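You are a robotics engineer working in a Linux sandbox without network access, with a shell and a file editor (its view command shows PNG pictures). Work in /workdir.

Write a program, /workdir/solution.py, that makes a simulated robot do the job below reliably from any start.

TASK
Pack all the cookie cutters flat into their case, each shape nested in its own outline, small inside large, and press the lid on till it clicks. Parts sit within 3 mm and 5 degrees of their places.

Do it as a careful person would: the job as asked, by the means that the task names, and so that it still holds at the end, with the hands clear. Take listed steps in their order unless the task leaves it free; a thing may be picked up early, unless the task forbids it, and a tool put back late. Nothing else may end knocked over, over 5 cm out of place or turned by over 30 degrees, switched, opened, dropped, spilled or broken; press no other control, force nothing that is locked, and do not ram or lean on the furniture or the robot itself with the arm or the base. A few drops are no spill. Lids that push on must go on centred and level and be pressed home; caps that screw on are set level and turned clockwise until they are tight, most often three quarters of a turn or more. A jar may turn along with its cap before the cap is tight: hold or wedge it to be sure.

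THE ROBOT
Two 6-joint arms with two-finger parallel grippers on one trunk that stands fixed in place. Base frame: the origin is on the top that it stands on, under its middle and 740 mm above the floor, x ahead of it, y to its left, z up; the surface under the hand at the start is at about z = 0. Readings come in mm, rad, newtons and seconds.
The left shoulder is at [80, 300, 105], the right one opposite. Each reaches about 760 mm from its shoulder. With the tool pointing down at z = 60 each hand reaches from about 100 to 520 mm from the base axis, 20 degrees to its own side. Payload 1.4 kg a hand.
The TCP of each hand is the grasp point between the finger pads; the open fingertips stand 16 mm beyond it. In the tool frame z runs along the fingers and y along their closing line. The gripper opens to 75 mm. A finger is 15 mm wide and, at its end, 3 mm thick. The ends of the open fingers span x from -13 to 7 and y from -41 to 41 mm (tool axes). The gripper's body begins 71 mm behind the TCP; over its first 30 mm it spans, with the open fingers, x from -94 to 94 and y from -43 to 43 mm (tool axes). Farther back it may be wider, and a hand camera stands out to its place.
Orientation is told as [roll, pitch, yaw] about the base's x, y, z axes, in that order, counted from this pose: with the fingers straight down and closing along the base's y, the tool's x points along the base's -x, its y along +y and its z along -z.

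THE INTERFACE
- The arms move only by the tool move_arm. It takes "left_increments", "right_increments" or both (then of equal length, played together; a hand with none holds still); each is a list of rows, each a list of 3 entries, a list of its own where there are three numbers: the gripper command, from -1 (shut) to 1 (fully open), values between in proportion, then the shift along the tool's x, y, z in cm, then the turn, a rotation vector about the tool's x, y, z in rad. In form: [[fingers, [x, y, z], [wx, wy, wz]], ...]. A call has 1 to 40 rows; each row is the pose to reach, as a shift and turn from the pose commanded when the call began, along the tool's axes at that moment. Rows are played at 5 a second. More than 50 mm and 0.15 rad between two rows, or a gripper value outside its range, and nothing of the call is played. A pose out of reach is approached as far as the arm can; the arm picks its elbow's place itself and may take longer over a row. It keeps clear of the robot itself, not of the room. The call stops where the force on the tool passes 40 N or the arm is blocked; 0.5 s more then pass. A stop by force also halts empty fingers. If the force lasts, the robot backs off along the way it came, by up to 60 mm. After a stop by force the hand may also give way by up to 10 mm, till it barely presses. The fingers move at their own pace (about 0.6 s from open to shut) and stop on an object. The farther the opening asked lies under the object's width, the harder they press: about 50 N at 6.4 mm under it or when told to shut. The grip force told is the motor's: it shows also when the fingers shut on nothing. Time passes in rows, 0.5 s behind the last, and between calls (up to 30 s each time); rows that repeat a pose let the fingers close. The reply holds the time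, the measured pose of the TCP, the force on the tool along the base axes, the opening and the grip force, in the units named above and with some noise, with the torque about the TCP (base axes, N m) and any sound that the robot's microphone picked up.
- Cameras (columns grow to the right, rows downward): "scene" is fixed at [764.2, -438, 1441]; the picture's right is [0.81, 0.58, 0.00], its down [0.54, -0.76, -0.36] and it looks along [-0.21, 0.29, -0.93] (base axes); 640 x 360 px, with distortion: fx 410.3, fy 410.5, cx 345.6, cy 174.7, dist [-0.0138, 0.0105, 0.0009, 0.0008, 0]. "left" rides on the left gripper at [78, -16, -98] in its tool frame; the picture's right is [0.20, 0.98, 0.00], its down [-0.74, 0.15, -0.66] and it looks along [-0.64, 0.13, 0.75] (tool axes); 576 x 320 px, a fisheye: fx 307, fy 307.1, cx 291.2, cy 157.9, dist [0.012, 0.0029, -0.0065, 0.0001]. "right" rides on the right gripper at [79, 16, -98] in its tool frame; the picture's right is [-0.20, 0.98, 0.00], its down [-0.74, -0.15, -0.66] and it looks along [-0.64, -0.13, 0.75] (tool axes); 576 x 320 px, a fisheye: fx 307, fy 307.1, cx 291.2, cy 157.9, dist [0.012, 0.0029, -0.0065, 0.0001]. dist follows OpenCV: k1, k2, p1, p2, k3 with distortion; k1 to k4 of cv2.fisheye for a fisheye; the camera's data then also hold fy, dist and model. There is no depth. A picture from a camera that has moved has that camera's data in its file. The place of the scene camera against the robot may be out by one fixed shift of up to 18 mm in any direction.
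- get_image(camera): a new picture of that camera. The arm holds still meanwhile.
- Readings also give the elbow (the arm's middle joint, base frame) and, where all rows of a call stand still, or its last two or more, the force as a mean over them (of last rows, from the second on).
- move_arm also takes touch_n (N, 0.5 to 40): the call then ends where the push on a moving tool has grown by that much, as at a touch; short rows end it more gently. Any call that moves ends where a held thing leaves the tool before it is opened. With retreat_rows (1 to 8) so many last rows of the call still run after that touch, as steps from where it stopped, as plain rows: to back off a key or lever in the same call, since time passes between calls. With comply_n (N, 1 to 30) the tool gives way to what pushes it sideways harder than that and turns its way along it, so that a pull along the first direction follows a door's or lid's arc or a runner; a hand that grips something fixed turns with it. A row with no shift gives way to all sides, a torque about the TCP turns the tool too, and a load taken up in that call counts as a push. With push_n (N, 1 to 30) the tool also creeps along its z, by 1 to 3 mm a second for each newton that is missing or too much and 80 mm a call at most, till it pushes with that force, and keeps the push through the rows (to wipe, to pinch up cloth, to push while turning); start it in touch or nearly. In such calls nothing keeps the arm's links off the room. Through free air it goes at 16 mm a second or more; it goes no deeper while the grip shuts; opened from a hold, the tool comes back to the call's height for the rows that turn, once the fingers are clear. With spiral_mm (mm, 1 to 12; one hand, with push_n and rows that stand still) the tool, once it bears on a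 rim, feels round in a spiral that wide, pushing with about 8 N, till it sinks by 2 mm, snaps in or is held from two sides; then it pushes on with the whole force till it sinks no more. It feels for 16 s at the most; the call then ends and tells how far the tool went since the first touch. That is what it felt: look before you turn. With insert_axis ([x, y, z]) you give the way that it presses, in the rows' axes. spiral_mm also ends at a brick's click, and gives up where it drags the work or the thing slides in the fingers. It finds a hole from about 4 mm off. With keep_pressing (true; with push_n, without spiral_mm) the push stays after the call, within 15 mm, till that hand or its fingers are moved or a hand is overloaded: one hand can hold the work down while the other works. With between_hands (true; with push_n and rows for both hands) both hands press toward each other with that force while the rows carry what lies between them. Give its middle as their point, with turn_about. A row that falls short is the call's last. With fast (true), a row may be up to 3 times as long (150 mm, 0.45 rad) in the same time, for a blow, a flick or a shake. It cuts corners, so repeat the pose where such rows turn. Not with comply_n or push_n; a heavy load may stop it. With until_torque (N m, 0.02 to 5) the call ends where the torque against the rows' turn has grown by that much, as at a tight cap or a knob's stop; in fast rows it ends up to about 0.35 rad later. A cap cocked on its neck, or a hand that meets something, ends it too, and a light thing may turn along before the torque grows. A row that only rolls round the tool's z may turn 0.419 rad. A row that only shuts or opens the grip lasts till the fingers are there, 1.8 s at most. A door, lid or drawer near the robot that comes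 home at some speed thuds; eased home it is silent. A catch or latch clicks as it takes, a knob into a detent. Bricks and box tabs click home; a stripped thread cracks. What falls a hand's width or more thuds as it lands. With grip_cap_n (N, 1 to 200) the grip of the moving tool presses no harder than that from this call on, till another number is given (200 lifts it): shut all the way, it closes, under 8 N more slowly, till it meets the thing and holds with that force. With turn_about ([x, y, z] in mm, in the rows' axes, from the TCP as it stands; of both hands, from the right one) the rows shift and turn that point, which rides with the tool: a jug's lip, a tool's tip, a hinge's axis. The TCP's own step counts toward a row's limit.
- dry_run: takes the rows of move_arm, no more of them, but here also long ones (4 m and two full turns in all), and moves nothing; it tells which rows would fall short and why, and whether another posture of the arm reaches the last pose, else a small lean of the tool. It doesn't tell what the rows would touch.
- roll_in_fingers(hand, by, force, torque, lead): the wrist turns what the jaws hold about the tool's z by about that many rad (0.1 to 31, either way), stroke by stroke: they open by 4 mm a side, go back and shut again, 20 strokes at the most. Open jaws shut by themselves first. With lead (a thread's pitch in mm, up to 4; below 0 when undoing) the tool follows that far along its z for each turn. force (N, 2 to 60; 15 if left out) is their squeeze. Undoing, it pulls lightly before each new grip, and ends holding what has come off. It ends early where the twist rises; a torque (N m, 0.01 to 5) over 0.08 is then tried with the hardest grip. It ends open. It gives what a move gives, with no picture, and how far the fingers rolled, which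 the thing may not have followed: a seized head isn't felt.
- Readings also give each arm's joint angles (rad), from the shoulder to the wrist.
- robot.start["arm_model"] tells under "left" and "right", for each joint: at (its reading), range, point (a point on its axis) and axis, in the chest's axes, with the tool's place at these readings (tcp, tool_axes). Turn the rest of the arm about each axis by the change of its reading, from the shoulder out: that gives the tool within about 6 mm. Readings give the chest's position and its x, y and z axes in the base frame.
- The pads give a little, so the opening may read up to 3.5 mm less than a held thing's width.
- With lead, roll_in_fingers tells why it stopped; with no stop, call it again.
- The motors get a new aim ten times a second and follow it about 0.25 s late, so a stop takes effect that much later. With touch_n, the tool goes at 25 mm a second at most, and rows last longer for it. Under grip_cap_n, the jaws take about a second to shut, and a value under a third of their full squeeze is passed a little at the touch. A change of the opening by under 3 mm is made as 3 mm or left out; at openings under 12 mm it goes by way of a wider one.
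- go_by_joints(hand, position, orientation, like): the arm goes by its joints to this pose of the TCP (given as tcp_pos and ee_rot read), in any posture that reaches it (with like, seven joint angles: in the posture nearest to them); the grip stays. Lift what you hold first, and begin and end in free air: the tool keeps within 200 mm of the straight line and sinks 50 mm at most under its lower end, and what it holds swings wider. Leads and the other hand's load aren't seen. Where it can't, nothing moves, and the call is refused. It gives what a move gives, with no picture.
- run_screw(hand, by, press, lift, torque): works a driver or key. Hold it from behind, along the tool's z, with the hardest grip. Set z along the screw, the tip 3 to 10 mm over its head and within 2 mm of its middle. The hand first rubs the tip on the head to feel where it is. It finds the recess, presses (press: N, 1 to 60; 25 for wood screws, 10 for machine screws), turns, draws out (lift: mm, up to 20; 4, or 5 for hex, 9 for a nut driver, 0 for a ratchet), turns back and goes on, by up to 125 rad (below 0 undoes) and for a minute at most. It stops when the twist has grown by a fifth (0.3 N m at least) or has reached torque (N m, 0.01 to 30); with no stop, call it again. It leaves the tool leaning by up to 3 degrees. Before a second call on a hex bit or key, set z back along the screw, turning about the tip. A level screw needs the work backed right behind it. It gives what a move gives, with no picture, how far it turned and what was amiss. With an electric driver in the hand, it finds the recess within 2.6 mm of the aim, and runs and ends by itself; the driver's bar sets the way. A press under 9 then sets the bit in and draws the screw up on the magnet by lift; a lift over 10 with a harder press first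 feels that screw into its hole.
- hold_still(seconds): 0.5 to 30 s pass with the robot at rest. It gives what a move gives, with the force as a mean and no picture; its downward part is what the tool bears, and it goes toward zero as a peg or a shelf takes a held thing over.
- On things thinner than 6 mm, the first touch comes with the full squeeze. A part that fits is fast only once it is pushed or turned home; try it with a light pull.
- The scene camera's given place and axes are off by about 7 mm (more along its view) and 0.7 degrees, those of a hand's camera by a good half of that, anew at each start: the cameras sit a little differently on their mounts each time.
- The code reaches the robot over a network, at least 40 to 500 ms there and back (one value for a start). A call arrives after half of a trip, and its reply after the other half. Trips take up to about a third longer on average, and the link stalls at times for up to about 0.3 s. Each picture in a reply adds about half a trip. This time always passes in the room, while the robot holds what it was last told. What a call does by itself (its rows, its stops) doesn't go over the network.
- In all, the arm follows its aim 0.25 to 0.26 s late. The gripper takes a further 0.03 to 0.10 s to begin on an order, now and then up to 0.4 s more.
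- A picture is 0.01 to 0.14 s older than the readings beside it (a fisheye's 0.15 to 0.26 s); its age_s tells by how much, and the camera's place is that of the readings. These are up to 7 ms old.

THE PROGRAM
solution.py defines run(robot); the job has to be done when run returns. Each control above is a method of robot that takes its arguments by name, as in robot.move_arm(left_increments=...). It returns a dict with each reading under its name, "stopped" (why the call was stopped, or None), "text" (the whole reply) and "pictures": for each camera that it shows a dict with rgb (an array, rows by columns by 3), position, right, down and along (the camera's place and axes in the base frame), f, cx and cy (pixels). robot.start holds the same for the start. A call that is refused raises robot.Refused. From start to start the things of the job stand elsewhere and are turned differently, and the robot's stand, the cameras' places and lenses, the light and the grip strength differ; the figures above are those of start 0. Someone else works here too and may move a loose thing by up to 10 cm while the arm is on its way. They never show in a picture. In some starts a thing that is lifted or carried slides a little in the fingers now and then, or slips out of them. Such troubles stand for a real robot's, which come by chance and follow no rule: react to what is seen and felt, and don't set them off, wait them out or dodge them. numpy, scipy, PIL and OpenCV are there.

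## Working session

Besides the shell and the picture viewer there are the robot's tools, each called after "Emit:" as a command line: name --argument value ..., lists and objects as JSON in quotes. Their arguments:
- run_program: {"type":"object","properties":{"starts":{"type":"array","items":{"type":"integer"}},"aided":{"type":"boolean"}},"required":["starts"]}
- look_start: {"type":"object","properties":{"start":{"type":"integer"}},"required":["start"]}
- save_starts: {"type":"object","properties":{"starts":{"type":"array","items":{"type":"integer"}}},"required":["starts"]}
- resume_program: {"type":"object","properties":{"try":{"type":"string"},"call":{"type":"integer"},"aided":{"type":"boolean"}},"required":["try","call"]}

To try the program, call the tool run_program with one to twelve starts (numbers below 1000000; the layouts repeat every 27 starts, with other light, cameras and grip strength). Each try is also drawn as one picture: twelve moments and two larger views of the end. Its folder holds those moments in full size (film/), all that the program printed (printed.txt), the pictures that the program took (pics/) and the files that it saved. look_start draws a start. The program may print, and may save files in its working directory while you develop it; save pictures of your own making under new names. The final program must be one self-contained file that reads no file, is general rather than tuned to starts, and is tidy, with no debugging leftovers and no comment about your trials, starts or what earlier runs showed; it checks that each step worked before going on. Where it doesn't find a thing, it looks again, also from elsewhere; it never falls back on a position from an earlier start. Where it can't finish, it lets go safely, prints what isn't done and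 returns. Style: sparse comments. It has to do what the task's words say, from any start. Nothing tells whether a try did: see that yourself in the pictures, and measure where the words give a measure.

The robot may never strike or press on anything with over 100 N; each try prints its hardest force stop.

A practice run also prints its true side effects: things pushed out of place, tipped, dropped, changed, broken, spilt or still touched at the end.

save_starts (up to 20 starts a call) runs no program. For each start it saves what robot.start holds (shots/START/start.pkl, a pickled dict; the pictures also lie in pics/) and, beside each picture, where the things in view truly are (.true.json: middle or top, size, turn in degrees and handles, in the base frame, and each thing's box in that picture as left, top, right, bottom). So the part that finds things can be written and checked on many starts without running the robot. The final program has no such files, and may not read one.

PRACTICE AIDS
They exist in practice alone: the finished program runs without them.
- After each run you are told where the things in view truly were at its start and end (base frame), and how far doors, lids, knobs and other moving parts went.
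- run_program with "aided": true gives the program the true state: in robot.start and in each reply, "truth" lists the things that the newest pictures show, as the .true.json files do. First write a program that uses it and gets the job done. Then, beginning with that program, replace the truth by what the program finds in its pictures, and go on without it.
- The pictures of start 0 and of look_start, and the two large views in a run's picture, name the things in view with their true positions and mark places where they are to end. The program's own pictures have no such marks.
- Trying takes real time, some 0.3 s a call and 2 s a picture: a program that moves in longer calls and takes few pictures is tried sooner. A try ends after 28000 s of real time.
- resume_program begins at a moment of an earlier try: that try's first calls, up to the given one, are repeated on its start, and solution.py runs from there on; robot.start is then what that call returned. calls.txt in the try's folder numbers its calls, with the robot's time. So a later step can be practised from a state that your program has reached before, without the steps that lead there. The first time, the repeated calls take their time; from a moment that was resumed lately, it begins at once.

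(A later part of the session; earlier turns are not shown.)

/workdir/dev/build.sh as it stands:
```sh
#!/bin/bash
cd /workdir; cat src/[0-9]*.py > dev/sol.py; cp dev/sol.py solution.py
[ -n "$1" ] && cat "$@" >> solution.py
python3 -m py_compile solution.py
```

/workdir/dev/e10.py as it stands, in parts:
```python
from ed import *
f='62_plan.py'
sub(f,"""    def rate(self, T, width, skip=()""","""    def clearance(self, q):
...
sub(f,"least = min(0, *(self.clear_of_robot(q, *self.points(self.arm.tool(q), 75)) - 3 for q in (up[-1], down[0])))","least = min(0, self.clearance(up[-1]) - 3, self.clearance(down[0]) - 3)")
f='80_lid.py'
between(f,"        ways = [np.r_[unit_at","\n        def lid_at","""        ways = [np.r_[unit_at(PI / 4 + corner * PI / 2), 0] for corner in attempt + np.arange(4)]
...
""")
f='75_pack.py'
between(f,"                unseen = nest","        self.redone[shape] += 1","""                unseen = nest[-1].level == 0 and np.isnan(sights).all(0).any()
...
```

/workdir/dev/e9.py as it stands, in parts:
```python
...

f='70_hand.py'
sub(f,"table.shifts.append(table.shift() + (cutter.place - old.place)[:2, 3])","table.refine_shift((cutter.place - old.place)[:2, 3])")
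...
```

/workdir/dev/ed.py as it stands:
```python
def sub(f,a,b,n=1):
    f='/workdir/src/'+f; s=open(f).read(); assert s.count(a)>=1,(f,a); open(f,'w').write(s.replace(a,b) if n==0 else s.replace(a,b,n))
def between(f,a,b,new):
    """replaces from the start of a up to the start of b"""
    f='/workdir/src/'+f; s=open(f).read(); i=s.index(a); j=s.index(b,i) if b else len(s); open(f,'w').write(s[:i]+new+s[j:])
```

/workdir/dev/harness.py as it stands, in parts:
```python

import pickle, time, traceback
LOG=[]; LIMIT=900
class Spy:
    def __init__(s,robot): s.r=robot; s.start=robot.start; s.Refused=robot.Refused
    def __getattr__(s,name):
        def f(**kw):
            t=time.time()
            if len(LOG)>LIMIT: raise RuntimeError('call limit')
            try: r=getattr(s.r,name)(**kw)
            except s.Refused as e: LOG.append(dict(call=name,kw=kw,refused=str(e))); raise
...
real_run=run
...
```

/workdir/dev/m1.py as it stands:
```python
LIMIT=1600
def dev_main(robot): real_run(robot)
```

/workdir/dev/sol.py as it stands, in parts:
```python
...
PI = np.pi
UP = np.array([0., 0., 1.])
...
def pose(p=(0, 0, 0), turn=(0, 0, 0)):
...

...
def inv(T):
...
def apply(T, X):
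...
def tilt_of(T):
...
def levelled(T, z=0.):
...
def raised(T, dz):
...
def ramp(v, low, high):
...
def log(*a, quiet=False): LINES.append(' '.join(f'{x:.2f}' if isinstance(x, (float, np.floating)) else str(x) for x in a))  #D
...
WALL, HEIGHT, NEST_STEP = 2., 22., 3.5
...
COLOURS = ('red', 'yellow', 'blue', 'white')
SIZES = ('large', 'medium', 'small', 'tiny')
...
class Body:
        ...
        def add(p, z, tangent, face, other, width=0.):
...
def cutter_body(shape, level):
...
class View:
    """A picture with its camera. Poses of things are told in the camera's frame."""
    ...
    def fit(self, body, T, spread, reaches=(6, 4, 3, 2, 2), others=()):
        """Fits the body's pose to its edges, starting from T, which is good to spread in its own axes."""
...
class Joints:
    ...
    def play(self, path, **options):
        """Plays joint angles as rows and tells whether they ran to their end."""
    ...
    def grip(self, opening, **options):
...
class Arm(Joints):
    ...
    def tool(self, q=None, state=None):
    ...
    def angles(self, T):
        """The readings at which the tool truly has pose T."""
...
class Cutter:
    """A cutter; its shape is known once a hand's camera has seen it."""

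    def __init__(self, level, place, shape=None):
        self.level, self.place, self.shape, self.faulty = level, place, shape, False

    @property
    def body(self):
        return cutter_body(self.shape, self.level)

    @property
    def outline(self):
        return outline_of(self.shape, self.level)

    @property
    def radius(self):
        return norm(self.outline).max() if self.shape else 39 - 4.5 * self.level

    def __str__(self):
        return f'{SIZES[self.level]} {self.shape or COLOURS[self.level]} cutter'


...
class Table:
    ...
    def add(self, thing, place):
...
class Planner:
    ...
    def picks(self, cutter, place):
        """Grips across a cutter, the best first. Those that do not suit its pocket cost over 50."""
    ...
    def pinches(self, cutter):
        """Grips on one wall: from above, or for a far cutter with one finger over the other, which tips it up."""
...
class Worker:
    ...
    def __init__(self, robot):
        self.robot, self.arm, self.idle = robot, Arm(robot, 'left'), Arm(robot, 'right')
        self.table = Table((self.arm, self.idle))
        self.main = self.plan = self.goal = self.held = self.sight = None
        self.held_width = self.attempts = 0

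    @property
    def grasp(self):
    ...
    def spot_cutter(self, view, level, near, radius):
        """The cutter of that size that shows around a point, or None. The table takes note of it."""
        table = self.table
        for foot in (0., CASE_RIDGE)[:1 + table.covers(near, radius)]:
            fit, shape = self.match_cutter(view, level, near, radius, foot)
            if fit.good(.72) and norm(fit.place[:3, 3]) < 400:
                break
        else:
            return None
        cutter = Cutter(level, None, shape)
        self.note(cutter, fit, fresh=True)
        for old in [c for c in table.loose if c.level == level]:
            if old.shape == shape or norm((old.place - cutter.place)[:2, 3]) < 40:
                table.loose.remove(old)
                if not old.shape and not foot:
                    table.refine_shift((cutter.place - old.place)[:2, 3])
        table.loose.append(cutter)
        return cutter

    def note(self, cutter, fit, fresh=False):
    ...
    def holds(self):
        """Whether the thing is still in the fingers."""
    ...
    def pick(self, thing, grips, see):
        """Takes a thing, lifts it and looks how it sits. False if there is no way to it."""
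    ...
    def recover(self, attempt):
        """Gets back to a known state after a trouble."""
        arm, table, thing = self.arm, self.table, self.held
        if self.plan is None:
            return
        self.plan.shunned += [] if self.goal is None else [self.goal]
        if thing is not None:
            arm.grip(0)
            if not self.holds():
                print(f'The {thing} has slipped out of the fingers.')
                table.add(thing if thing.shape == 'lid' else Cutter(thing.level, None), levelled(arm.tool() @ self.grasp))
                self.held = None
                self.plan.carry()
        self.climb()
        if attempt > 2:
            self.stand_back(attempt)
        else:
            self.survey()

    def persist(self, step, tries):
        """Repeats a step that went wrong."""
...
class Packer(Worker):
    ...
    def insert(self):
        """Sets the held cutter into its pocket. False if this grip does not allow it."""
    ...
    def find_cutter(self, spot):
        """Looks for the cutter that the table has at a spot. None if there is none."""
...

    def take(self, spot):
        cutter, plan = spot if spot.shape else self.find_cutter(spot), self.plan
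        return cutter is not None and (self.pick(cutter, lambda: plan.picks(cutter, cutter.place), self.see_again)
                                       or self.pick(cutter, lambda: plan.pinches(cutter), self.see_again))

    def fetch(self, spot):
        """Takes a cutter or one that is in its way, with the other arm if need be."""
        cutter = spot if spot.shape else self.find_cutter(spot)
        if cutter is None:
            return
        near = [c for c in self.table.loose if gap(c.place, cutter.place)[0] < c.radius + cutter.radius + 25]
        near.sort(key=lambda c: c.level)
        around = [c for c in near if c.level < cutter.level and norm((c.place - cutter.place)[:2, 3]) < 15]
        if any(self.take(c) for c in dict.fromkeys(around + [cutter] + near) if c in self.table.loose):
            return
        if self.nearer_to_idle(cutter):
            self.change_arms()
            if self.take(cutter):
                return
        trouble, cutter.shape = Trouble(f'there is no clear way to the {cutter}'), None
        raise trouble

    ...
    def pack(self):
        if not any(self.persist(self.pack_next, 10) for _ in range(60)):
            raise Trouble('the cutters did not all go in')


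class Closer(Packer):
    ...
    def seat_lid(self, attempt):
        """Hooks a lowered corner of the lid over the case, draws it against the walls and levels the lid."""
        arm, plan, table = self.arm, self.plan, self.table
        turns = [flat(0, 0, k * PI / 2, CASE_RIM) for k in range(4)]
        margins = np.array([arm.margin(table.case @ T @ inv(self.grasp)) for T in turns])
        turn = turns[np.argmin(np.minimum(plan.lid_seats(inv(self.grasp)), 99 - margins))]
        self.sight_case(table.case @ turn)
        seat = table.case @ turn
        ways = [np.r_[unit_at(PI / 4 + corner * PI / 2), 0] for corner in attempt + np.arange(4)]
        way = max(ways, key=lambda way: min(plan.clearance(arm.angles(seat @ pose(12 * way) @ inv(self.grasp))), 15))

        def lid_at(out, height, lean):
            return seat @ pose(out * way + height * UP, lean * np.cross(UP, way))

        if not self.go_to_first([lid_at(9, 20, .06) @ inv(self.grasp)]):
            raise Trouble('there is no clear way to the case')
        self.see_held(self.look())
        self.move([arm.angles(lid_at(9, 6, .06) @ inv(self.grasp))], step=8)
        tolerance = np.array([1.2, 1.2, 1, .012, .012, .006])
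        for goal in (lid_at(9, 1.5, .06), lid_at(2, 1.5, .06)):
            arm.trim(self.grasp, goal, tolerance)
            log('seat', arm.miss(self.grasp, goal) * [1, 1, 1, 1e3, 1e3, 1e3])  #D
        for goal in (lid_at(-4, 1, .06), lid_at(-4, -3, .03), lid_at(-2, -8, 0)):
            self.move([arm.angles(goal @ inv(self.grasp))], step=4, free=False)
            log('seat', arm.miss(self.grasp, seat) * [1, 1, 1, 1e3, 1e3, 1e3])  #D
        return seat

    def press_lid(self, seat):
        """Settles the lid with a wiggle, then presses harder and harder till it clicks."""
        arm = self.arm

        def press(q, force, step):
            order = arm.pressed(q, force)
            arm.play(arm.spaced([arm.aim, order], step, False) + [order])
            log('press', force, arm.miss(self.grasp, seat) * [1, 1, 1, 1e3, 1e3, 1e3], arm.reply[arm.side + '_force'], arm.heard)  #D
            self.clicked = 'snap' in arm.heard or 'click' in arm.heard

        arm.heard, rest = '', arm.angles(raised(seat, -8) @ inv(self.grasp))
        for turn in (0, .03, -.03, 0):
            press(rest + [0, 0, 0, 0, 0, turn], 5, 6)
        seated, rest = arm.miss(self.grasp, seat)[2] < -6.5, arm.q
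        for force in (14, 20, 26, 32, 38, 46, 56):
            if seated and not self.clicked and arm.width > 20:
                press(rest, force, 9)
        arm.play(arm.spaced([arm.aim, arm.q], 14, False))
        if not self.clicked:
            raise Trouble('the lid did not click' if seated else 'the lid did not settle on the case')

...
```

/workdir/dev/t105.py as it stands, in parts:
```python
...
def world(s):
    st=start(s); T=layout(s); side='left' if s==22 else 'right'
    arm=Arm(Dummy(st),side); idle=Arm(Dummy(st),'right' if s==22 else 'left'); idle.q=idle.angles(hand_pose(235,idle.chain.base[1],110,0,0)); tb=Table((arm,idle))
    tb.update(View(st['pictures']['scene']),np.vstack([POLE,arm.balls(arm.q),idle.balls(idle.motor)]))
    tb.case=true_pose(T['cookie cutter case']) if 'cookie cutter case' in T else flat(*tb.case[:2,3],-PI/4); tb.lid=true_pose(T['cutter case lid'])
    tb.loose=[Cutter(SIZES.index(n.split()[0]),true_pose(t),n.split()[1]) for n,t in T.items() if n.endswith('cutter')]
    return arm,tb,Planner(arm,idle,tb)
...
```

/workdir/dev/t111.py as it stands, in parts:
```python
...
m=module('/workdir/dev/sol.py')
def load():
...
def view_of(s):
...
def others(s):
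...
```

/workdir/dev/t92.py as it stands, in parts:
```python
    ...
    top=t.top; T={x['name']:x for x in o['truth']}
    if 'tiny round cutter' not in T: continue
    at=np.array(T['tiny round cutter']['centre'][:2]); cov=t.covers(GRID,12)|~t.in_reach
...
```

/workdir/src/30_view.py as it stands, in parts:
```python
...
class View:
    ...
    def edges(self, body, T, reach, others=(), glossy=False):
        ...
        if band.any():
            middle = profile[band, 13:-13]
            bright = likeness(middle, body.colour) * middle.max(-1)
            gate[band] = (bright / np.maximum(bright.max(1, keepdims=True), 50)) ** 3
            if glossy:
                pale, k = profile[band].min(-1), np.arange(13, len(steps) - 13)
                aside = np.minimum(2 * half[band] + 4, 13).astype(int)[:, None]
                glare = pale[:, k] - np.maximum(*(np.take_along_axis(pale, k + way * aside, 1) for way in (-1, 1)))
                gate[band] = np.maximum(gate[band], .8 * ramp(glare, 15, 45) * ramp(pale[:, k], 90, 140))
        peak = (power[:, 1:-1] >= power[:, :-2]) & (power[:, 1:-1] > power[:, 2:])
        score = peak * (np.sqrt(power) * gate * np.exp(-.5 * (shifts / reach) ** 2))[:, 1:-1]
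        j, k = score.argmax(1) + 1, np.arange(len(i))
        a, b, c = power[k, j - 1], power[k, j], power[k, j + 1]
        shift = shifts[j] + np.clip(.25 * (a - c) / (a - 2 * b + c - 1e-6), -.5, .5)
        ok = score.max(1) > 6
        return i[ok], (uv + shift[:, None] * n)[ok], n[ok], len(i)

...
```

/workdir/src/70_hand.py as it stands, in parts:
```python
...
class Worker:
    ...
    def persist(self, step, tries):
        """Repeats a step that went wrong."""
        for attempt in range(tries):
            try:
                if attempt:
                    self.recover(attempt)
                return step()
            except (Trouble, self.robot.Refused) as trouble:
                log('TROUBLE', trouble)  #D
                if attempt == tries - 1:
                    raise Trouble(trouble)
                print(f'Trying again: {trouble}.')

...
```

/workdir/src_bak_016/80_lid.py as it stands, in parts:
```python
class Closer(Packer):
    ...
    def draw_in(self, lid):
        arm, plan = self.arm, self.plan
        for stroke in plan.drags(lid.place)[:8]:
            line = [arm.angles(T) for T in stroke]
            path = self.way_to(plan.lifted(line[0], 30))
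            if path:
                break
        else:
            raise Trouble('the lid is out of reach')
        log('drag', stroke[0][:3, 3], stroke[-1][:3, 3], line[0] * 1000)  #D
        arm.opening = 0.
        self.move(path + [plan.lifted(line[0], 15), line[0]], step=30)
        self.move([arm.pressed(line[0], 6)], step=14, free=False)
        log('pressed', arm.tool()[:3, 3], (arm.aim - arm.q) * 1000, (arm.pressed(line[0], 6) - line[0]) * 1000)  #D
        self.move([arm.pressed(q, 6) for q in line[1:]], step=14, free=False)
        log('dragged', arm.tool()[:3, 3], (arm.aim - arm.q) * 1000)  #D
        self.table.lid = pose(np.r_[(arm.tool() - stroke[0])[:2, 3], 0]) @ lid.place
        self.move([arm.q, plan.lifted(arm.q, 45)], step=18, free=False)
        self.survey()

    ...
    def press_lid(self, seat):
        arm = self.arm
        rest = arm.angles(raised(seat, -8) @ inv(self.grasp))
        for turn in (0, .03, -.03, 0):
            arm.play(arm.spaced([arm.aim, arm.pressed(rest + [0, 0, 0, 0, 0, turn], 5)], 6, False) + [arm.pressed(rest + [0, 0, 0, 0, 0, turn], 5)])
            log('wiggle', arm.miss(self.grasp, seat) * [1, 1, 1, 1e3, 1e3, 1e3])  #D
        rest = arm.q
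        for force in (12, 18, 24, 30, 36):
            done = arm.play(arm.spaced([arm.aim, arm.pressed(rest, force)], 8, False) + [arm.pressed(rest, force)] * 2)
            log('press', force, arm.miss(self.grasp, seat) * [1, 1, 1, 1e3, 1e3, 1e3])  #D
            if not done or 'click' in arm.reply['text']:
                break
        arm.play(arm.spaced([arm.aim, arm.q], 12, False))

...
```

View /workdir/dev/o.png

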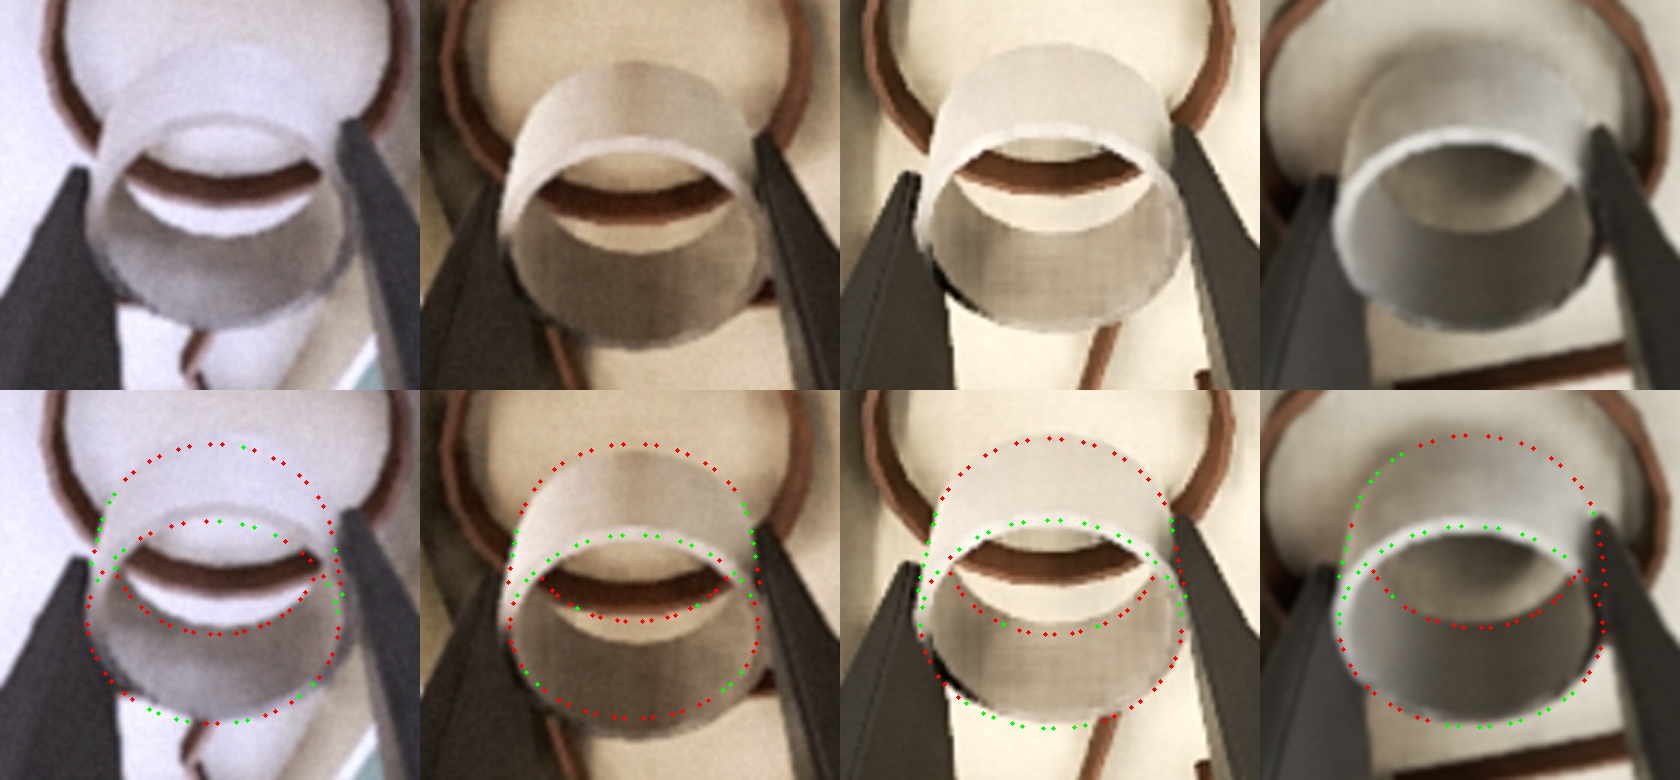

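```bash
cd /workdir/dev && cat > t112.py <<'EOF'
from t111 import *
import inspect,textwrap,types
src=textwrap.dedent(inspect.getsource(m.View.edges))
def variant(a,b):
    s=src.replace("    peak = ",f"    if glossy and body.colour == 'white':\n        gate = np.maximum(gate, np.where(band, {a}, {b})[:, None])\n    peak = ")
    exec(s,m.__dict__); m.View.edges=m.edges
def R(a): a=np.radians(a); return np.array([[np.cos(a),-np.sin(a)],[np.sin(a),np.cos(a)]])
def err(s,T):
    t={x['name']:x for x in s['truth']}
    if s['case'] is None or 'tiny round cutter' not in t or 'cookie cutter case' not in t: return np.full(3,np.nan)
    c,k=t['cookie cutter case'],t['tiny round cutter']
    d=np.r_[R(-c['yaw'])@(np.array(k['centre'][:2])-c['centre'][:2]),k['centre'][2]]
    return m.apply(m.inv(s['case'])@T,(0,0,11))-d
S=load(); b=m.cutter_body('round',3)
print([x['name'] for x in S[1]['truth']])
for a,bb in ((0,0),(0,.6),(.3,.6),(.6,.6),(1,1)):
    variant(a,bb); out=[];last=None
    for s in S:
        start=s['before'] if not s['known'] or last is None or last[0]!=s['run'] else last[1]
        f=view_of(s).fit(b,start,(4,4,4,.08,.08,.1),m.ROUGH,others(s)); last=(s['run'],f.place); s['f']=f
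        out.append(np.r_[f.share,s['case'] is not None,err(s,f.place)])
    o=np.array(out); c=o[:,1]>0
    print(a,bb,'table',np.percentile(o[~c,0],[0,10,50])*100,'case',np.percentile(o[c,0],[0,10,50])*100,'err mean',np.nanmean(o[:,2:],0),'rms',np.sqrt(np.nanmean(o[:,2:]**2,0)),'max',np.nanmax(abs(o[:,2:]),0))
EOF
python3 t112.py
```

```text
['large star cutter', 'medium star cutter', 'small star cutter', 'large heart cutter', 'medium heart cutter', 'small heart cutter', 'large round cutter', 'medium round cutter', 'small round cutter', 'tiny round cutter', 'large square cutter', 'medium square cutter', 'small square cutter', 'cutter case lid', 'cookie cutter case']
0 0 table [25.  40.8 66. ] case [31.7 40.7 50.8] err mean [-0.7  0.1  1.1] rms [1.2 1.4 2.5] max [3.6 7.9 6. ]
0 0.6 table [25.  53.8 81.6] case [42.9 57.  72.2] err mean [-0.4 -0.1  0.4] rms [0.8 0.5 1.3] max [3.3 1.3 4.9]
0.3 0.6 table [25.  83.3 90.7] case [43.4 72.1 82.7] err mean [-0.2 -0.1  0.2] rms [0.4 0.4 0.6] max [1.2 1.1 2.4]
0.6 0.6 table [36.1 84.3 90.8] case [67.  74.7 83.2] err mean [-0.2 -0.1  0.2] rms [0.4 0.4 0.5] max [1.2 1.1 1.3]
1 1 table [43.5 85.7 90.9] case [67.3 75.2 82.7] err mean [-0.2 -0.1  0.1] rms [0.4 0.4 0.5] max [1.2 1.1 1.5]
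```

```bash
cd /workdir/dev && PYTHONPATH=. python3 - <<'EOF'
from ed import *
sub('30_view.py','''.8 * ramp(glare, 15, 45) * ramp(pale[:, k], 90, 140))
''','''.8 * ramp(glare, 15, 45) * ramp(pale[:, k], 90, 140))
                if body.colour == 'white':  # it may be darker than what lies behind it
                    gate = np.maximum(gate, .6)
''')
EOF
cd ..; grep -nE '^(seat|press|TROUBLE|STOP|END|pick lid|take lid)' runs/046_start87/log.txt | tail -50 | cut -c1-230; for s in 89 91 92 96; do grep -E '^(press|END)' runs/046_start$s/log.txt | tail -4 | cut -c1-150; done
```

```text
54:TROUBLE the tiny round cutter does not show in the fingers
198:TROUBLE there is no clear way to the small square cutter
871:TROUBLE the case is not where it was
1172:STOP : [74.1, -371.3, 352.9] right hand out of reach, approached as far as the arm can: row 16 (row 16: the arm would meet the robot's body; short by 4.0 mm and 0.052 rad) right joints allow a turn about the tool's z of: [3.8
1174:TROUBLE the arm was stopped
1219:STOP : [61.2, -315.0, 366.9] right hand out of reach, approached as far as the arm can: row 3 (row 3: the arm would meet the robot's body; short by 4.0 mm and 0.017 rad) right joints allow a turn about the tool's z of: [3.84,
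1221:TROUBLE the arm was stopped
1552:pick lid [811.5  62.2  -1.4] cost 4.49 q [ -321.5  1210.4   972.5  -305.8  -235.  -1612.4] tilt 1.32 26
1574:take lid 15 16.40 [ 3.1 -1.6 -1.2]
1609:pick lid [506.4 234.4  -0.3] cost 2.90 q [  966.1   858.7  1619.3  -643.5    64.  -1511.4] tilt 1.28 26
1632:take lid 15 17.00 [8.  2.3 1. ]
1642:pick lid [194.  152.5   0.1] cost 1.61 q [1285.4  688.2 1218.1  907.5  -22.8   37.1] tilt 0.30 60
1657:take lid 32.40 31.30 [0.  0.2 1. ]
1677:seat [-3.8 -1.3 -2.9 -1.1 16.8  0.4]
1682:seat [-1.9 -0.4 -6.  -9.1  8.9 -0.8]
1684:seat [ -2.3   0.5  -2.7 -40.   42.5   2.1]
1686:seat [ -5.3  -0.9  -4.4 -21.9  26.5   9.7]
1688:seat [-4.8 -0.3 -3.7 -6.1  0.8  6.6]
1689:press 5 [-5.9 -1.2 -8.5 -8.9 10.8  1.4] [-4.9, -2.8, 3.4] 
1690:press 5 [-5.9 -1.1 -8.4 -8.  10.8 -1. ] [-2.6, -0.6, 3.4] 
1691:press 5 [ -5.8  -1.5  -8.4 -10.3  11.1   3.2] [-5.9, -3.6, 1.9] 
1692:press 5 [-6.  -1.2 -8.6 -9.  12.2  1.5] [-5.9, -1.8, 2.8] 
1693:press 14 [ -6.6  -1.5 -10.3 -11.1  15.8   2.1] [1.7, 1.2, 13.7] 
1694:press 20 [ -7.5  -2.3 -11.5 -14.3  19.3   1.2] [-5.2, -2.3, 16.1] 
1695:press 26 [ -8.9  -3.1 -14.  -18.6  27.1   1.1] [-3.3, -2.7, 23.2] 
1696:press 32 [-11.   -4.1 -20.1 -25.4  40.5   1.7] [-2.2, 0.0, 28.3] 
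1697:STOP : [239.1, -207.0, 297.0] right joints allow a turn about the tool's z of: [1.745, -2.443] chest position: [0.0, 0.0, 104.9] chest axes: [[1.0, 0.0, 0.0001], [0.0, 1.0, 0.0], [-0.0001, 0.0, 1.0]] stops so far: 1 stopped i
1698:press 38 [-5.9 -1.5 -8.4 -9.7 10.4  0.3] [1.1, 0.6, 4.1] 
1699:STOP : [239.1, -207.0, 297.0] right joints allow a turn about the tool's z of: [1.745, -2.443] chest position: [0.0, 0.0, 104.9] chest axes: [[1.0, 0.0, 0.0001], [0.0, 1.0, 0.0], [-0.0001, 0.0, 1.0]] stops so far: 2 stopped i
1700:press 46 [-5.9 -1.5 -8.6 -8.9  8.8  0.2] [-0.2, 0.3, 4.2] 
1701:STOP : [239.1, -207.0, 297.0] right joints allow a turn about the tool's z of: [1.745, -2.443] chest position: [0.0, 0.0, 104.9] chest axes: [[1.0, 0.0, 0.0001], [0.0, 1.0, 0.0], [-0.0001, 0.0, 1.0]] stops so far: 3 stopped i
1702:press 56 [ -5.7  -1.7  -8.6 -10.2   8.7  -0.3] [0.8, 1.9, 4.1] 
1703:TROUBLE the lid did not click
1722:seat [-0.5 -0.4 -0.6 -4.6 -1.   2.4]
1727:seat [-0.9 -0.9 -1.7  1.9 -1.4  1. ]
1729:seat [ -0.2  -2.   -3.6 -45.4 -33.5   3.8]
1731:seat [  1.4  -1.2  -6.5 -25.4 -14.3   6. ]
1733:seat [ 1.1 -1.3 -9.2 -2.8  0.1 -1.3]
1734:press 5 [  0.7  -1.3 -10.6  -3.6   2.9  -3.2] [-1.5, -1.1, 2.3] 
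1735:press 5 [  0.4  -0.6 -10.8  -0.2   4.   -9.2] [7.5, 2.1, 7.5] 
1736:press 5 [  0.6  -0.6 -10.8  -0.2   3.4  -0. ] [3.7, 1.1, 6.7] 
1737:press 5 [  0.4  -0.6 -11.   -0.2   4.   -2. ] [-3.1, -2.0, 2.4] 
1738:press 14 [ -0.2  -1.  -12.9  -2.6   8.2  -2.1] [0.5, -0.1, 13.2] 
1739:press 20 [ -0.4  -1.  -15.1  -2.8   8.9  -2.2] [1.9, 1.4, 18.7] heard: snap
1746:END [ 1.4 -1.3 23.2  0.   0.  -0. ]
press 14 [ -0.5  -1.1 -11.2  -5.1   8.7  -1.1] [-1.9, -0.5, 12.5] 
press 20 [ -0.8  -1.3 -11.8  -6.8  10.5  -0.7] [-0.3, -0.4, 16.7] 
press 26 [ -1.5  -2.8 -14.1 -13.2  13.3  -0.7] [-0.7, -0.9, 23.1] heard: snap
END [-0.1  0.2 23.1  0.   0.   0. ]
press 14 [ -0.6  -0.6 -11.    0.5   1.9   3. ] [2.8, 0.7, 14.9] 
press 20 [ -0.7  -1.  -11.4  -0.3   3.6   3.1] [0.1, 0.3, 19.4] 
press 26 [ -1.4  -1.  -12.4  -0.2   7.2   2.3] [-3.3, -1.4, 22.8] heard: snap
END [-0.  -0.  23.1  0.   0.   0. ]
press 14 [-0.5 -0.7 -9.5 -6.9  3.1  0.7] [-0.4, 0.0, 13.4] 
press 20 [ -0.3  -0.9 -10.1  -8.6   2.9  -1. ] [0.8, -0.2, 19.3] 
press 26 [ -0.8  -1.9 -11.9 -13.7   5.3   0.3] [-2.9, -0.1, 23.0] heard: snap
END [-1.7 -1.  24.2  0.   0.   0. ]
press 14 [ -0.7  -1.6 -11.3  -4.2  -1.1   0.3] [1.7, 0.3, 12.0] 
press 20 [ -0.9  -1.8 -12.   -6.    0.   -1.3] [0.1, 0.5, 16.3] 
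press 26 [ -0.5  -2.  -13.4  -7.7  -1.3  -1.7] [2.9, 1.5, 22.1] heard: snap
END [ 0.4 -1.3 22.6  0.  -0.   0. ]
```

```bash
cd /workdir; grep -nE '^(TROUBLE|pick|take|aside|spot|put down|PHANTOM)' runs/046_start98/log.txt | awk -F: '$1>700' | grep -n -iE -B6 -A14 'TROUBLE' | cut -c1-170 | head -90; cat runs/046_start98/printed.txt
```

```text
1-702:take medium round cutter 52.84 52.10 [-0.2  0.1  0.5]
2-764:spot 0 [ 348. -354.] 0.00 heart 0.92 143
3-765:pick large heart cutter [ 339.  -354.1   -0.2] cost 3.18 q [-189.7   -0.3 2228.7  678.6 -139.5 -471.4] tilt 0.30 67.48
4-778:take large heart cutter 51.48 51.00 [-0.2 -1.4 -1.5]
5:781:TROUBLE the arm was stopped
6-787:aside [ 325.4 -572. ] 1 0.00 0.00
7:789:TROUBLE the large heart cutter has slipped out
8-797:spot 0 [ 348. -381.] 0.00 heart 0.94 45
9:798:TROUBLE there is no clear way to the large heart cutter
10-806:spot 0 [ 348. -381.] 0.00 heart 1.00 37
11:807:TROUBLE there is no clear way to the large heart cutter
12-815:spot 0 [ 348. -381.] 0.00 heart 0.98 55
13:816:TROUBLE there is no clear way to the large heart cutter
14-824:spot 0 [ 345. -381.] 0.00 heart 0.95 121
15-825:pick large heart cutter [ 352.1 -387.2   18.4] cost 51.91 q [-106.5 -294.8 2642.5  122.1  298.6  241.2] tilt 0.80 67.48
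16:838:TROUBLE the large heart cutter is not where it was
17-847:spot 0 [ 348. -381.] 0.00 heart 0.95 131
18-848:pick large heart cutter [ 352.1 -387.3   18.5] cost 52.64 q [-222.2  -15.5 2246.1  603.5  104.8  227.6] tilt 1.20 67.48
19:860:TROUBLE the large heart cutter is not where it was
20-869:spot 0 [ 348. -381.] 0.00 heart 0.97 119
21-870:pick large heart cutter [ 352.2 -387.2   18.6] cost 53.39 q [-293.3  334.4 1833.2 1045.8  -22.9  181.6] tilt 1.60 67.48
22-883:take large heart cutter 51.48 51.00 [-1.1 -1.5 -0.3]
23-887:aside [ 261.8 -535.4] 1 0.70 18.99
24-892:put down [ 1.   2.9  2.3  8.1  3.2 -4.5]
25-896:pick large heart cutter [ 260.7 -534.4    0. ] cost 3.72 q [-774.2  341.8 1829.2 1013.7  -24.  -603.3] tilt 0.00 67.48
26-909:take large heart cutter 51.48 51.00 [ 0.3  0.9 -2.1]
27-975:spot 0 [ 405. -468.] 0.00 square 0.99 196
28-976:pick large square cutter [ 394.2 -461.1    0.1] cost 0.94 q [-368.9  555.3 1510.2 1118.3  -21.  -834.2] tilt 0.00 67.00
29-989:take large square cutter 51.00 50.50 [ 1.3  0.9 -0.7]
30-1044:spot 0 [ 552. -342.] 0.00 round 0.95 141
31-1045:pick large round cutter [ 543.3 -343.1    0.1] cost 0.93 q [-167.4  848.2 1015.3 1318.   -22.1 1836.4] tilt 0.00 75.00
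32-1058:take large round cutter 59.90 59.10 [3.8 0.  1.4]
33-1114:spot 0 [423. 102.] 0.00 star 0.95 151
Trying again: the arm was stopped.
Trying again: the large heart cutter has slipped out.
The large heart cutter has slipped out of the fingers.
Trying again: there is no clear way to the large heart cutter.
Trying again: there is no clear way to the large heart cutter.
Trying again: there is no clear way to the large heart cutter.
Trying again: the large heart cutter is not where it was.
Trying again: the large heart cutter is not where it was.
The cutters are packed and the lid has clicked shut.
calls 797 real 1805
```

```bash
cd /workdir/dev; cat > t113.py <<'EOF'
import pickle,glob,sys,collections,re
for f in sorted(glob.glob('/workdir/runs/046_*/log.pkl')):
    st,L=pickle.load(open(f,'rb')); o=[]
    for k,e in enumerate(L):
        for l in e.get('r',{}).get('text','').splitlines():
            if 'heard' in l: o.append((k,l[:40]))
    print(f.split('/')[-2],len(L),round(L[-1]['r'].get('time_s',0)),o)
EOF
python3 t113.py
```

```text
046_start107 868 0 [(860, 'heard: snap')]
046_start129 759 0 [(751, 'heard: snap')]
046_start130 898 0 [(890, 'heard: snap')]
046_start132 703 0 [(694, 'heard: snap')]
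046_start138 727 0 [(719, 'heard: snap')]
046_start83 721 0 [(713, 'heard: snap')]
046_start87 1120 0 [(1112, 'heard: snap')]
046_start89 706 0 [(698, 'heard: snap')]
046_start91 848 0 [(840, 'heard: snap')]
046_start92 872 0 [(864, 'heard: snap')]
046_start96 1003 0 [(995, 'heard: snap')]
046_start98 797 0 [(789, 'heard: snap')]
```

```bash
cd /workdir; sed -n '776,796p' runs/046_start98/log.txt | cut -c1-330; cat dev/tr.py dev/pics.py
```

```text
at grasp [ 0.4 -1.3 -0.1  3.9 -2.9 -7.3]
at grasp [ 0.4 -1.3 -0.1  3.9 -2.9 -7.3]
take large heart cutter 51.48 51.00 [-0.2 -1.4 -1.5]
STOP : [63.2, -301.1, 368.0] right joints allow a turn about the tool's z of: [2.618, -1.571] chest position: [0.1, 0.0, 105.0] chest axes: [[1.0, 0.0, 0.0], [0.0, 1.0, 0.0], [0.0, 0.0, 1.0]] stopped in row 6 (right hand): the held thing left the tool; the commanded pose is now the measured one
follow [ 0.  -2.8  4.8 -2.8 -0.   0.2] [ 0 -1 -1  1  0  0]
TROUBLE the arm was stopped
#473 right
steady 0.00 0.15
held 0.15 17 [  11.8   -1.1    4.1  270.1 -236.8  117.9]
#475 scene
survey 0 0 0 0 [12.5  7.3]
aside [ 325.4 -572. ] 1 0.00 0.00
follow [ 2.7 -1.5  5.7 -7.5 -3.5  4.7] [-1  1  1 -1  1  1]
TROUBLE the large heart cutter has slipped out
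follow [ 0.   2.  -3.8  1.7  0.6  0.2] [ 0 -1 -1  1  0  0]
#482 scene
survey 0 0 0 0 0 [12.5  7.3]
follow [-9.6 -4.  -1.5 -2.4 -0.3 -3.1] [ 1 -1  1 -1 -1 -1]
#486 right
tip 1.10 [-0.3  0.3] True [ 6.1  2.7 -5.1]
tip 1.09 [ 0.4 -0.3] True [ 6.   2.6 -5. ]
"""tr.py RUN a b name...: truth per call"""
import pickle,sys,numpy as np
st,L=pickle.load(open(f'/workdir/runs/{sys.argv[1]}/log.pkl','rb'))
for i in range(int(sys.argv[2])-1,int(sys.argv[3])):
    r=L[i].get('r',{})
    if L[i]['call']=='dry_run': continue
    t=[x for x in r.get('truth',[]) if any(n in x['name'] for n in sys.argv[4:])]
    side='right' if 'right' in str(L[i]['kw'])[:30] else 'left'
    print(i+1,L[i]['call'][:4],r.get(side+'_tcp_pos',''),r.get(side+'_force',''),r.get(side+'_finger_gap',''),r.get('stopped') or '',' '.join(f"{x['name'][:2]}{x['name'].split()[1][:2]}{[int(v) for v in x['centre']]}t{x.get('tilt')}" for x in t))
"""pics.py RUN out n1 n2 ...: contact sheet of the pictures of those calls, with truth of a name"""
import pickle,sys,cv2,numpy as np
run,out=sys.argv[1:3]; ns=[int(a) for a in sys.argv[3:] if a.isdigit()]; name=[a for a in sys.argv[3:] if not a.isdigit()]
st,L=pickle.load(open(f'/workdir/runs/{run}/log.pkl','rb')); ims=[]
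for n in ns:
    r=L[n-1]['r']
    for c,p in r['pictures'].items():
        im=cv2.imdecode(p['rgb'],1)[...,::-1].copy(); im=cv2.resize(im,(576,320))
        cv2.putText(im,str(n),(5,20),0,.7,(255,255,255),2); ims.append(im)
    for t in r.get('truth',[]):
        if name and name[0] in t['name']: print(n,t['name'],t['centre'],t['yaw'],t['tilt'])
while len(ims)%2: ims.append(ims[0]*0)
cv2.imwrite(out,np.vstack([np.hstack(ims[k:k+2]) for k in range(0,len(ims),2)]))
```

```bash
cd /workdir/dev; python3 tr.py 046_start98 466 486 "large heart" | cut -c1-200; python3 pics.py 046_start98 o.png 467 473 486 "large heart" 2>&1 | tail -5; grep -n "^#4[6-9]\|^#50" ../runs/046_start98/log.txt | tr '\n' ' '
```

```text
466 go_b [324.4, -348.5, 58.5] [-0.5, -0.6, -0.1] 66.7  lahe[331, -354, 11]t0
467 get_     lahe[331, -354, 11]t0
468 move [324.5, -347.8, 22.6] [-1.2, -0.2, 2.0] 66.7  lahe[331, -354, 11]t0
469 get_     lahe[331, -354, 11]t0
470 move [324.0, -347.7, 21.3] [0.6, -1.4, 2.6] 51.0  lahe[332, -354, 11]t0
471 move [323.2, -347.9, 74.4] [-1.1, 1.0, -3.2] 43.7 stopped in row 6 (right hand): the held thing left the tool; the commanded pose is now the measured one lahe[335, -381, 19]t90
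472 move [323.1, -347.9, 74.3] [0.3, 0.4, 0.1] 29.7  lahe[335, -381, 19]t90
473 get_     lahe[335, -381, 19]t90
474 go_b [323.1, -347.9, 74.3] [-0.2, -0.1, 0.0] 0.8  lahe[335, -381, 19]t90
475 get_     lahe[335, -381, 19]t90
477 move [329.7, -559.4, 74.4] [-5.2, 4.5, -1.8] 0.8  lahe[335, -381, 19]t90
478 move [329.7, -559.7, 59.1] [1.3, -0.7, 1.6] 0.8  lahe[335, -381, 19]t90
479 go_b [330.2, -559.3, 59.3] [-0.1, 1.1, 0.1] 0.8  lahe[335, -381, 19]t90
480 move [330.2, -559.3, 59.3] [-0.2, -0.6, -0.2] 0.8  lahe[335, -381, 19]t90
481 move [330.7, -559.7, 68.1] [0.3, -0.1, -1.8] 0.8  lahe[335, -381, 19]t90
482 get_     lahe[335, -381, 19]t90
484 move [328.5, -394.4, 84.1] [3.7, -1.8, 1.1] 74.5  lahe[335, -381, 19]t90
485 go_b [328.2, -394.9, 84.1] [0.4, -0.6, -0.3] 74.5  lahe[335, -381, 19]t90
486 get_     lahe[335, -381, 19]t90
467 large heart cutter [331.0, -354.0, 11.0] -33.0 0
473 large heart cutter [335.0, -381.0, 19.0] 58.0 90
486 large heart cutter [335.0, -381.0, 19.0] 58.0 90
56:#47 right 62:#50 right 761:#463 right 767:#467 right 772:#469 right 782:#473 right 785:#475 scene 791:#482 scene 794:#486 right 800:#490 scene 803:#494 right 809:#498 scene 812:#502 right 818:#506 scene 
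```

```bash
cd /workdir/dev; python3 - <<'EOF'
import pickle,cv2,numpy as np
st,L=pickle.load(open('/workdir/runs/046_start98/log.pkl','rb'))
ns=[k+1 for k,e in enumerate(L) if e['call']=='get_image' and e['kw']['camera']=='right' and 500<k<575]
print(ns)
for k in range(520,600):
    t=[x for x in L[k].get('r',{}).get('truth',[]) if 'large heart' in x['name']]
    if t and L[k]['call']=='get_image': print(k+1,t[0]['centre'],t[0]['yaw'],t[0]['tilt'],end='; ')
ims=[cv2.imdecode(L[n-1]['r']['pictures']['right']['rgb'],1)[...,::-1] for n in ns[1:7]]
cv2.imwrite('o.png',np.vstack([np.hstack(ims[k:k+2]) for k in range(0,6,2)]))
EOF
```

```text
[502, 510, 514, 516, 525, 529, 531, 540, 544, 546, 549, 553, 561, 563, 566, 570]
521 [335.0, -381.0, 19.0] 58.0 90; 525 [335.0, -381.0, 19.0] 58.0 90; 529 [335.0, -381.0, 19.0] 58.0 90; 531 [335.0, -381.0, 19.0] 58.0 90; 536 [335.0, -381.0, 19.0] 58.0 90; 540 [335.0, -381.0, 19.0] 58.0 90; 544 [335.0, -381.0, 19.0] 58.0 90; 546 [335.0, -381.0, 19.0] 58.0 90; 549 [338.0, -382.0, 72.0] 58.0 90; 553 [253.0, -541.0, 59.0] -158.0 138; 557 [256.0, -528.0, 11.0] -169.0 180; 561 [256.0, -528.0, 11.0] -169.0 180; 563 [256.0, -528.0, 11.0] -169.0 180; 566 [257.0, -528.0, 64.0] -169.0 180; 570 [501.0, -196.0, 54.0] 136.0 176; 576 [503.0, -199.0, 45.0] 134.0 179; 581 [502.0, -199.0, 34.0] 134.0 179; 582 [502.0, -199.0, 34.0] 134.0 179; 587 [504.0, -198.0, 30.0] 135.0 179; 589 [503.0, -198.0, 28.0] 136.0 179; 593 [501.0, -198.0, 20.0] 136.0 178; 596 [501.0, -199.0, 19.0] 136.0 180; 597 [501.0, -199.0, 19.0] 136.0 180; 
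```

View /workdir/dev/o.png

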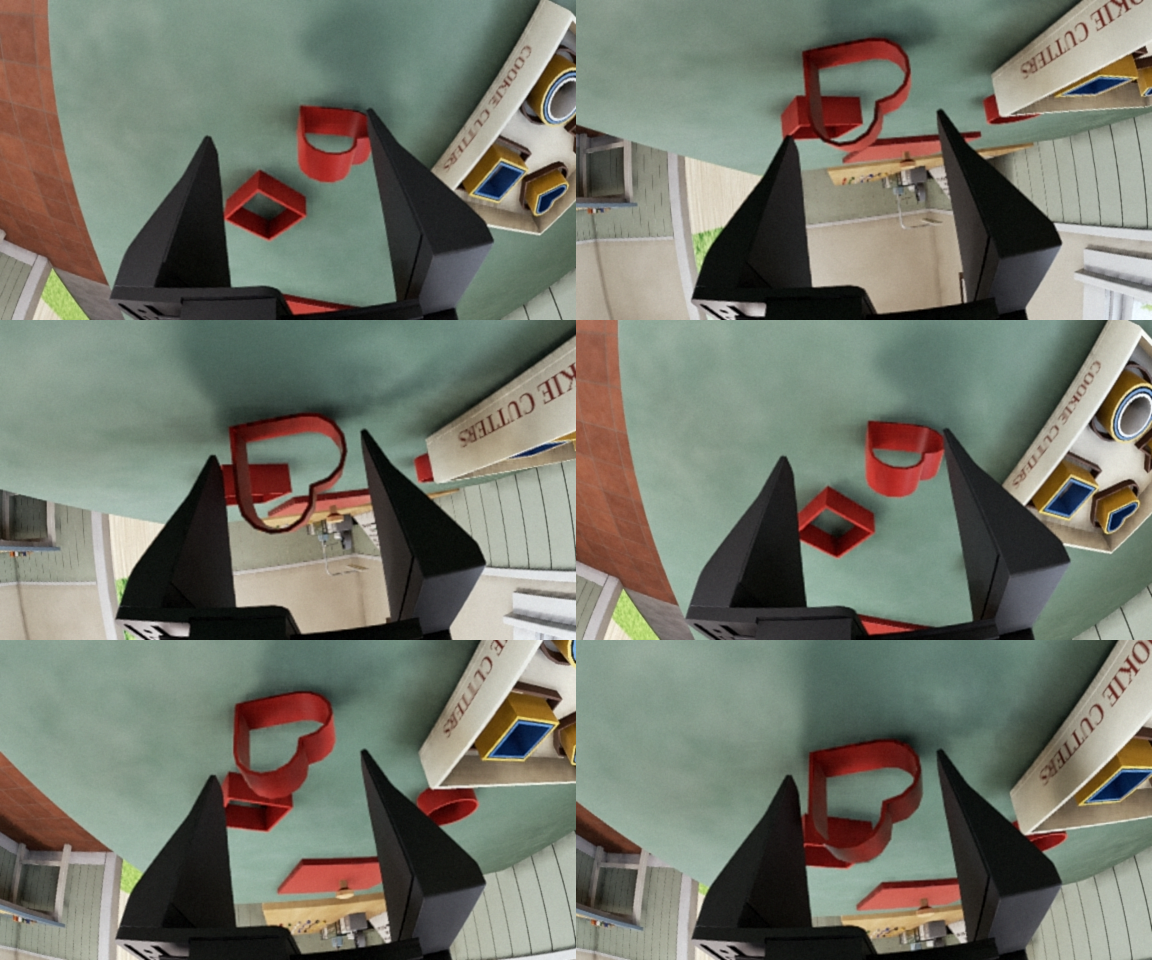

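```bash
cd /workdir/dev && PYTHONPATH=. python3 - <<'EOF'
from ed import *
sub('62_plan.py','''    def __str__(self):
        return f'{SIZES[self.level]} {self.shape or COLOURS[self.level]} cutter'
''','''    @property
    def on_side(self):
        return tilt_of(self.place) > 1.3

    def swap_ends(self):
        self.place = self.place @ pose(HEIGHT * UP, (0, PI, 0))

    def __str__(self):
        return f'{SIZES[self.level]} {self.shape or COLOURS[self.level]} cutter'
''')
sub('70_hand.py','''        self.held_width = self.attempts = 0
''','''        self.held_width = self.attempts = 0
        self.dropped_at = np.zeros(3)
''')
sub('70_hand.py','''        self.note(cutter, fit, fresh=True)
''','''        self.note(cutter, fit, fresh=True)
        if cutter.on_side and apply(inv(cutter.place), self.dropped_at)[2] > HEIGHT / 2:
            cutter.swap_ends()  # both ends look alike; it has most likely toppled away from where it fell
''')
sub('70_hand.py','''            arm.grip(0)
            if not self.holds():
                print(f'The {thing} has slipped out of the fingers.')
                table.add(thing if thing.shape == 'lid' else Cutter(thing.level, None), levelled(arm.tool() @ self.grasp))
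                self.held = None
''','''            arm.opening = 0
            arm.play([arm.aim] * 10)
            if not self.holds():
                print(f'The {thing} has slipped out of the fingers.')
                place = levelled(arm.tool() @ self.grasp)
                table.add(thing if thing.shape == 'lid' else Cutter(thing.level, None), place)
                self.held, self.dropped_at = None, place[:3, 3]
''')
between('75_pack.py','    def take(self, spot):','    def fetch(self, spot):','''    def take(self, spot):
        """Picks a cutter up, across it or else by a wall. False if there is no way to it."""
        cutter = spot if spot.shape else self.find_cutter(spot)
        if cutter is None:
            return False
        for swapped in range(1 + cutter.on_side):
            if swapped:
                cutter.swap_ends()
            for grips in (lambda: self.plan.picks(cutter, cutter.place), lambda: self.plan.pinches(cutter)):
                if self.pick(cutter, grips, self.see_again):
                    return True
        return False

''')
sub('75_pack.py','self.persist(self.pack_next, 10)','self.persist(self.pack_next, 14)')
sub('80_lid.py','''        arm.heard, rest = '', arm.angles(raised(seat, -8) @ inv(self.grasp))
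''','''        rest = arm.angles(raised(seat, -8) @ inv(self.grasp))
''')
sub('80_lid.py','''        tolerance = np.array([1.2, 1.2, 1, .012, .012, .006])
''','''        arm.heard, tolerance = '', np.array([1.2, 1.2, 1, .012, .012, .006])
''')
EOF
cat ed.py; sed -n '/def take/,/def fetch/p' ../src/75_pack.py; cd ..; dev/build.sh dev/harness.py dev/m1.py; python3 - <<'EOF'
import sys; sys.path.insert(0,'/workdir/dev')
import sol as m,numpy as np
c=m.Cutter(0,m.pose((1,2,3),(1.57,0,0)),'heart'); print(type(1+c.on_side),list(range(1+c.on_side)),m.apply(c.place,(0,0,11))); c.swap_ends(); print(m.apply(c.place,(0,0,11)),c.on_side)
EOF
```

```text
def sub(f,a,b,n=1):
    f='/workdir/src/'+f; s=open(f).read(); assert s.count(a)>=1,(f,a); open(f,'w').write(s.replace(a,b) if n==0 else s.replace(a,b,n))
def between(f,a,b,new):
    """replaces from the start of a up to the start of b"""
    f='/workdir/src/'+f; s=open(f).read(); i=s.index(a); j=s.index(b,i) if b else len(s); open(f,'w').write(s[:i]+new+s[j:])
    def take(self, spot):
        """Picks a cutter up, across it or else by a wall. False if there is no way to it."""
        cutter = spot if spot.shape else self.find_cutter(spot)
        if cutter is None:
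            return False
        for swapped in range(1 + cutter.on_side):
            if swapped:
                cutter.swap_ends()
            for grips in (lambda: self.plan.picks(cutter, cutter.place), lambda: self.plan.pinches(cutter)):
                if self.pick(cutter, grips, self.see_again):
                    return True
        return False

    def fetch(self, spot):
<class 'numpy.int64'> [0, 1] [ 1. -9.  3.]
[ 1. -9.  3.] True
```

```bash
cd /workdir/dev && PYTHONPATH=. python3 - <<'EOF'
from ed import *
sub('70_hand.py','''            except (Trouble, self.robot.Refused) as trouble:
                log('TROUBLE', trouble)  #D
''','''            except (Trouble, self.robot.Refused, ValueError, cv2.error) as trouble:
                log('TROUBLE', trouble, '' if isinstance(trouble, Trouble) else __import__('traceback').format_exc())  #D
''')
EOF
cd ..; dev/build.sh dev/harness.py dev/m1.py; cp -r src src_bak_047
```

```text
(no output)
```

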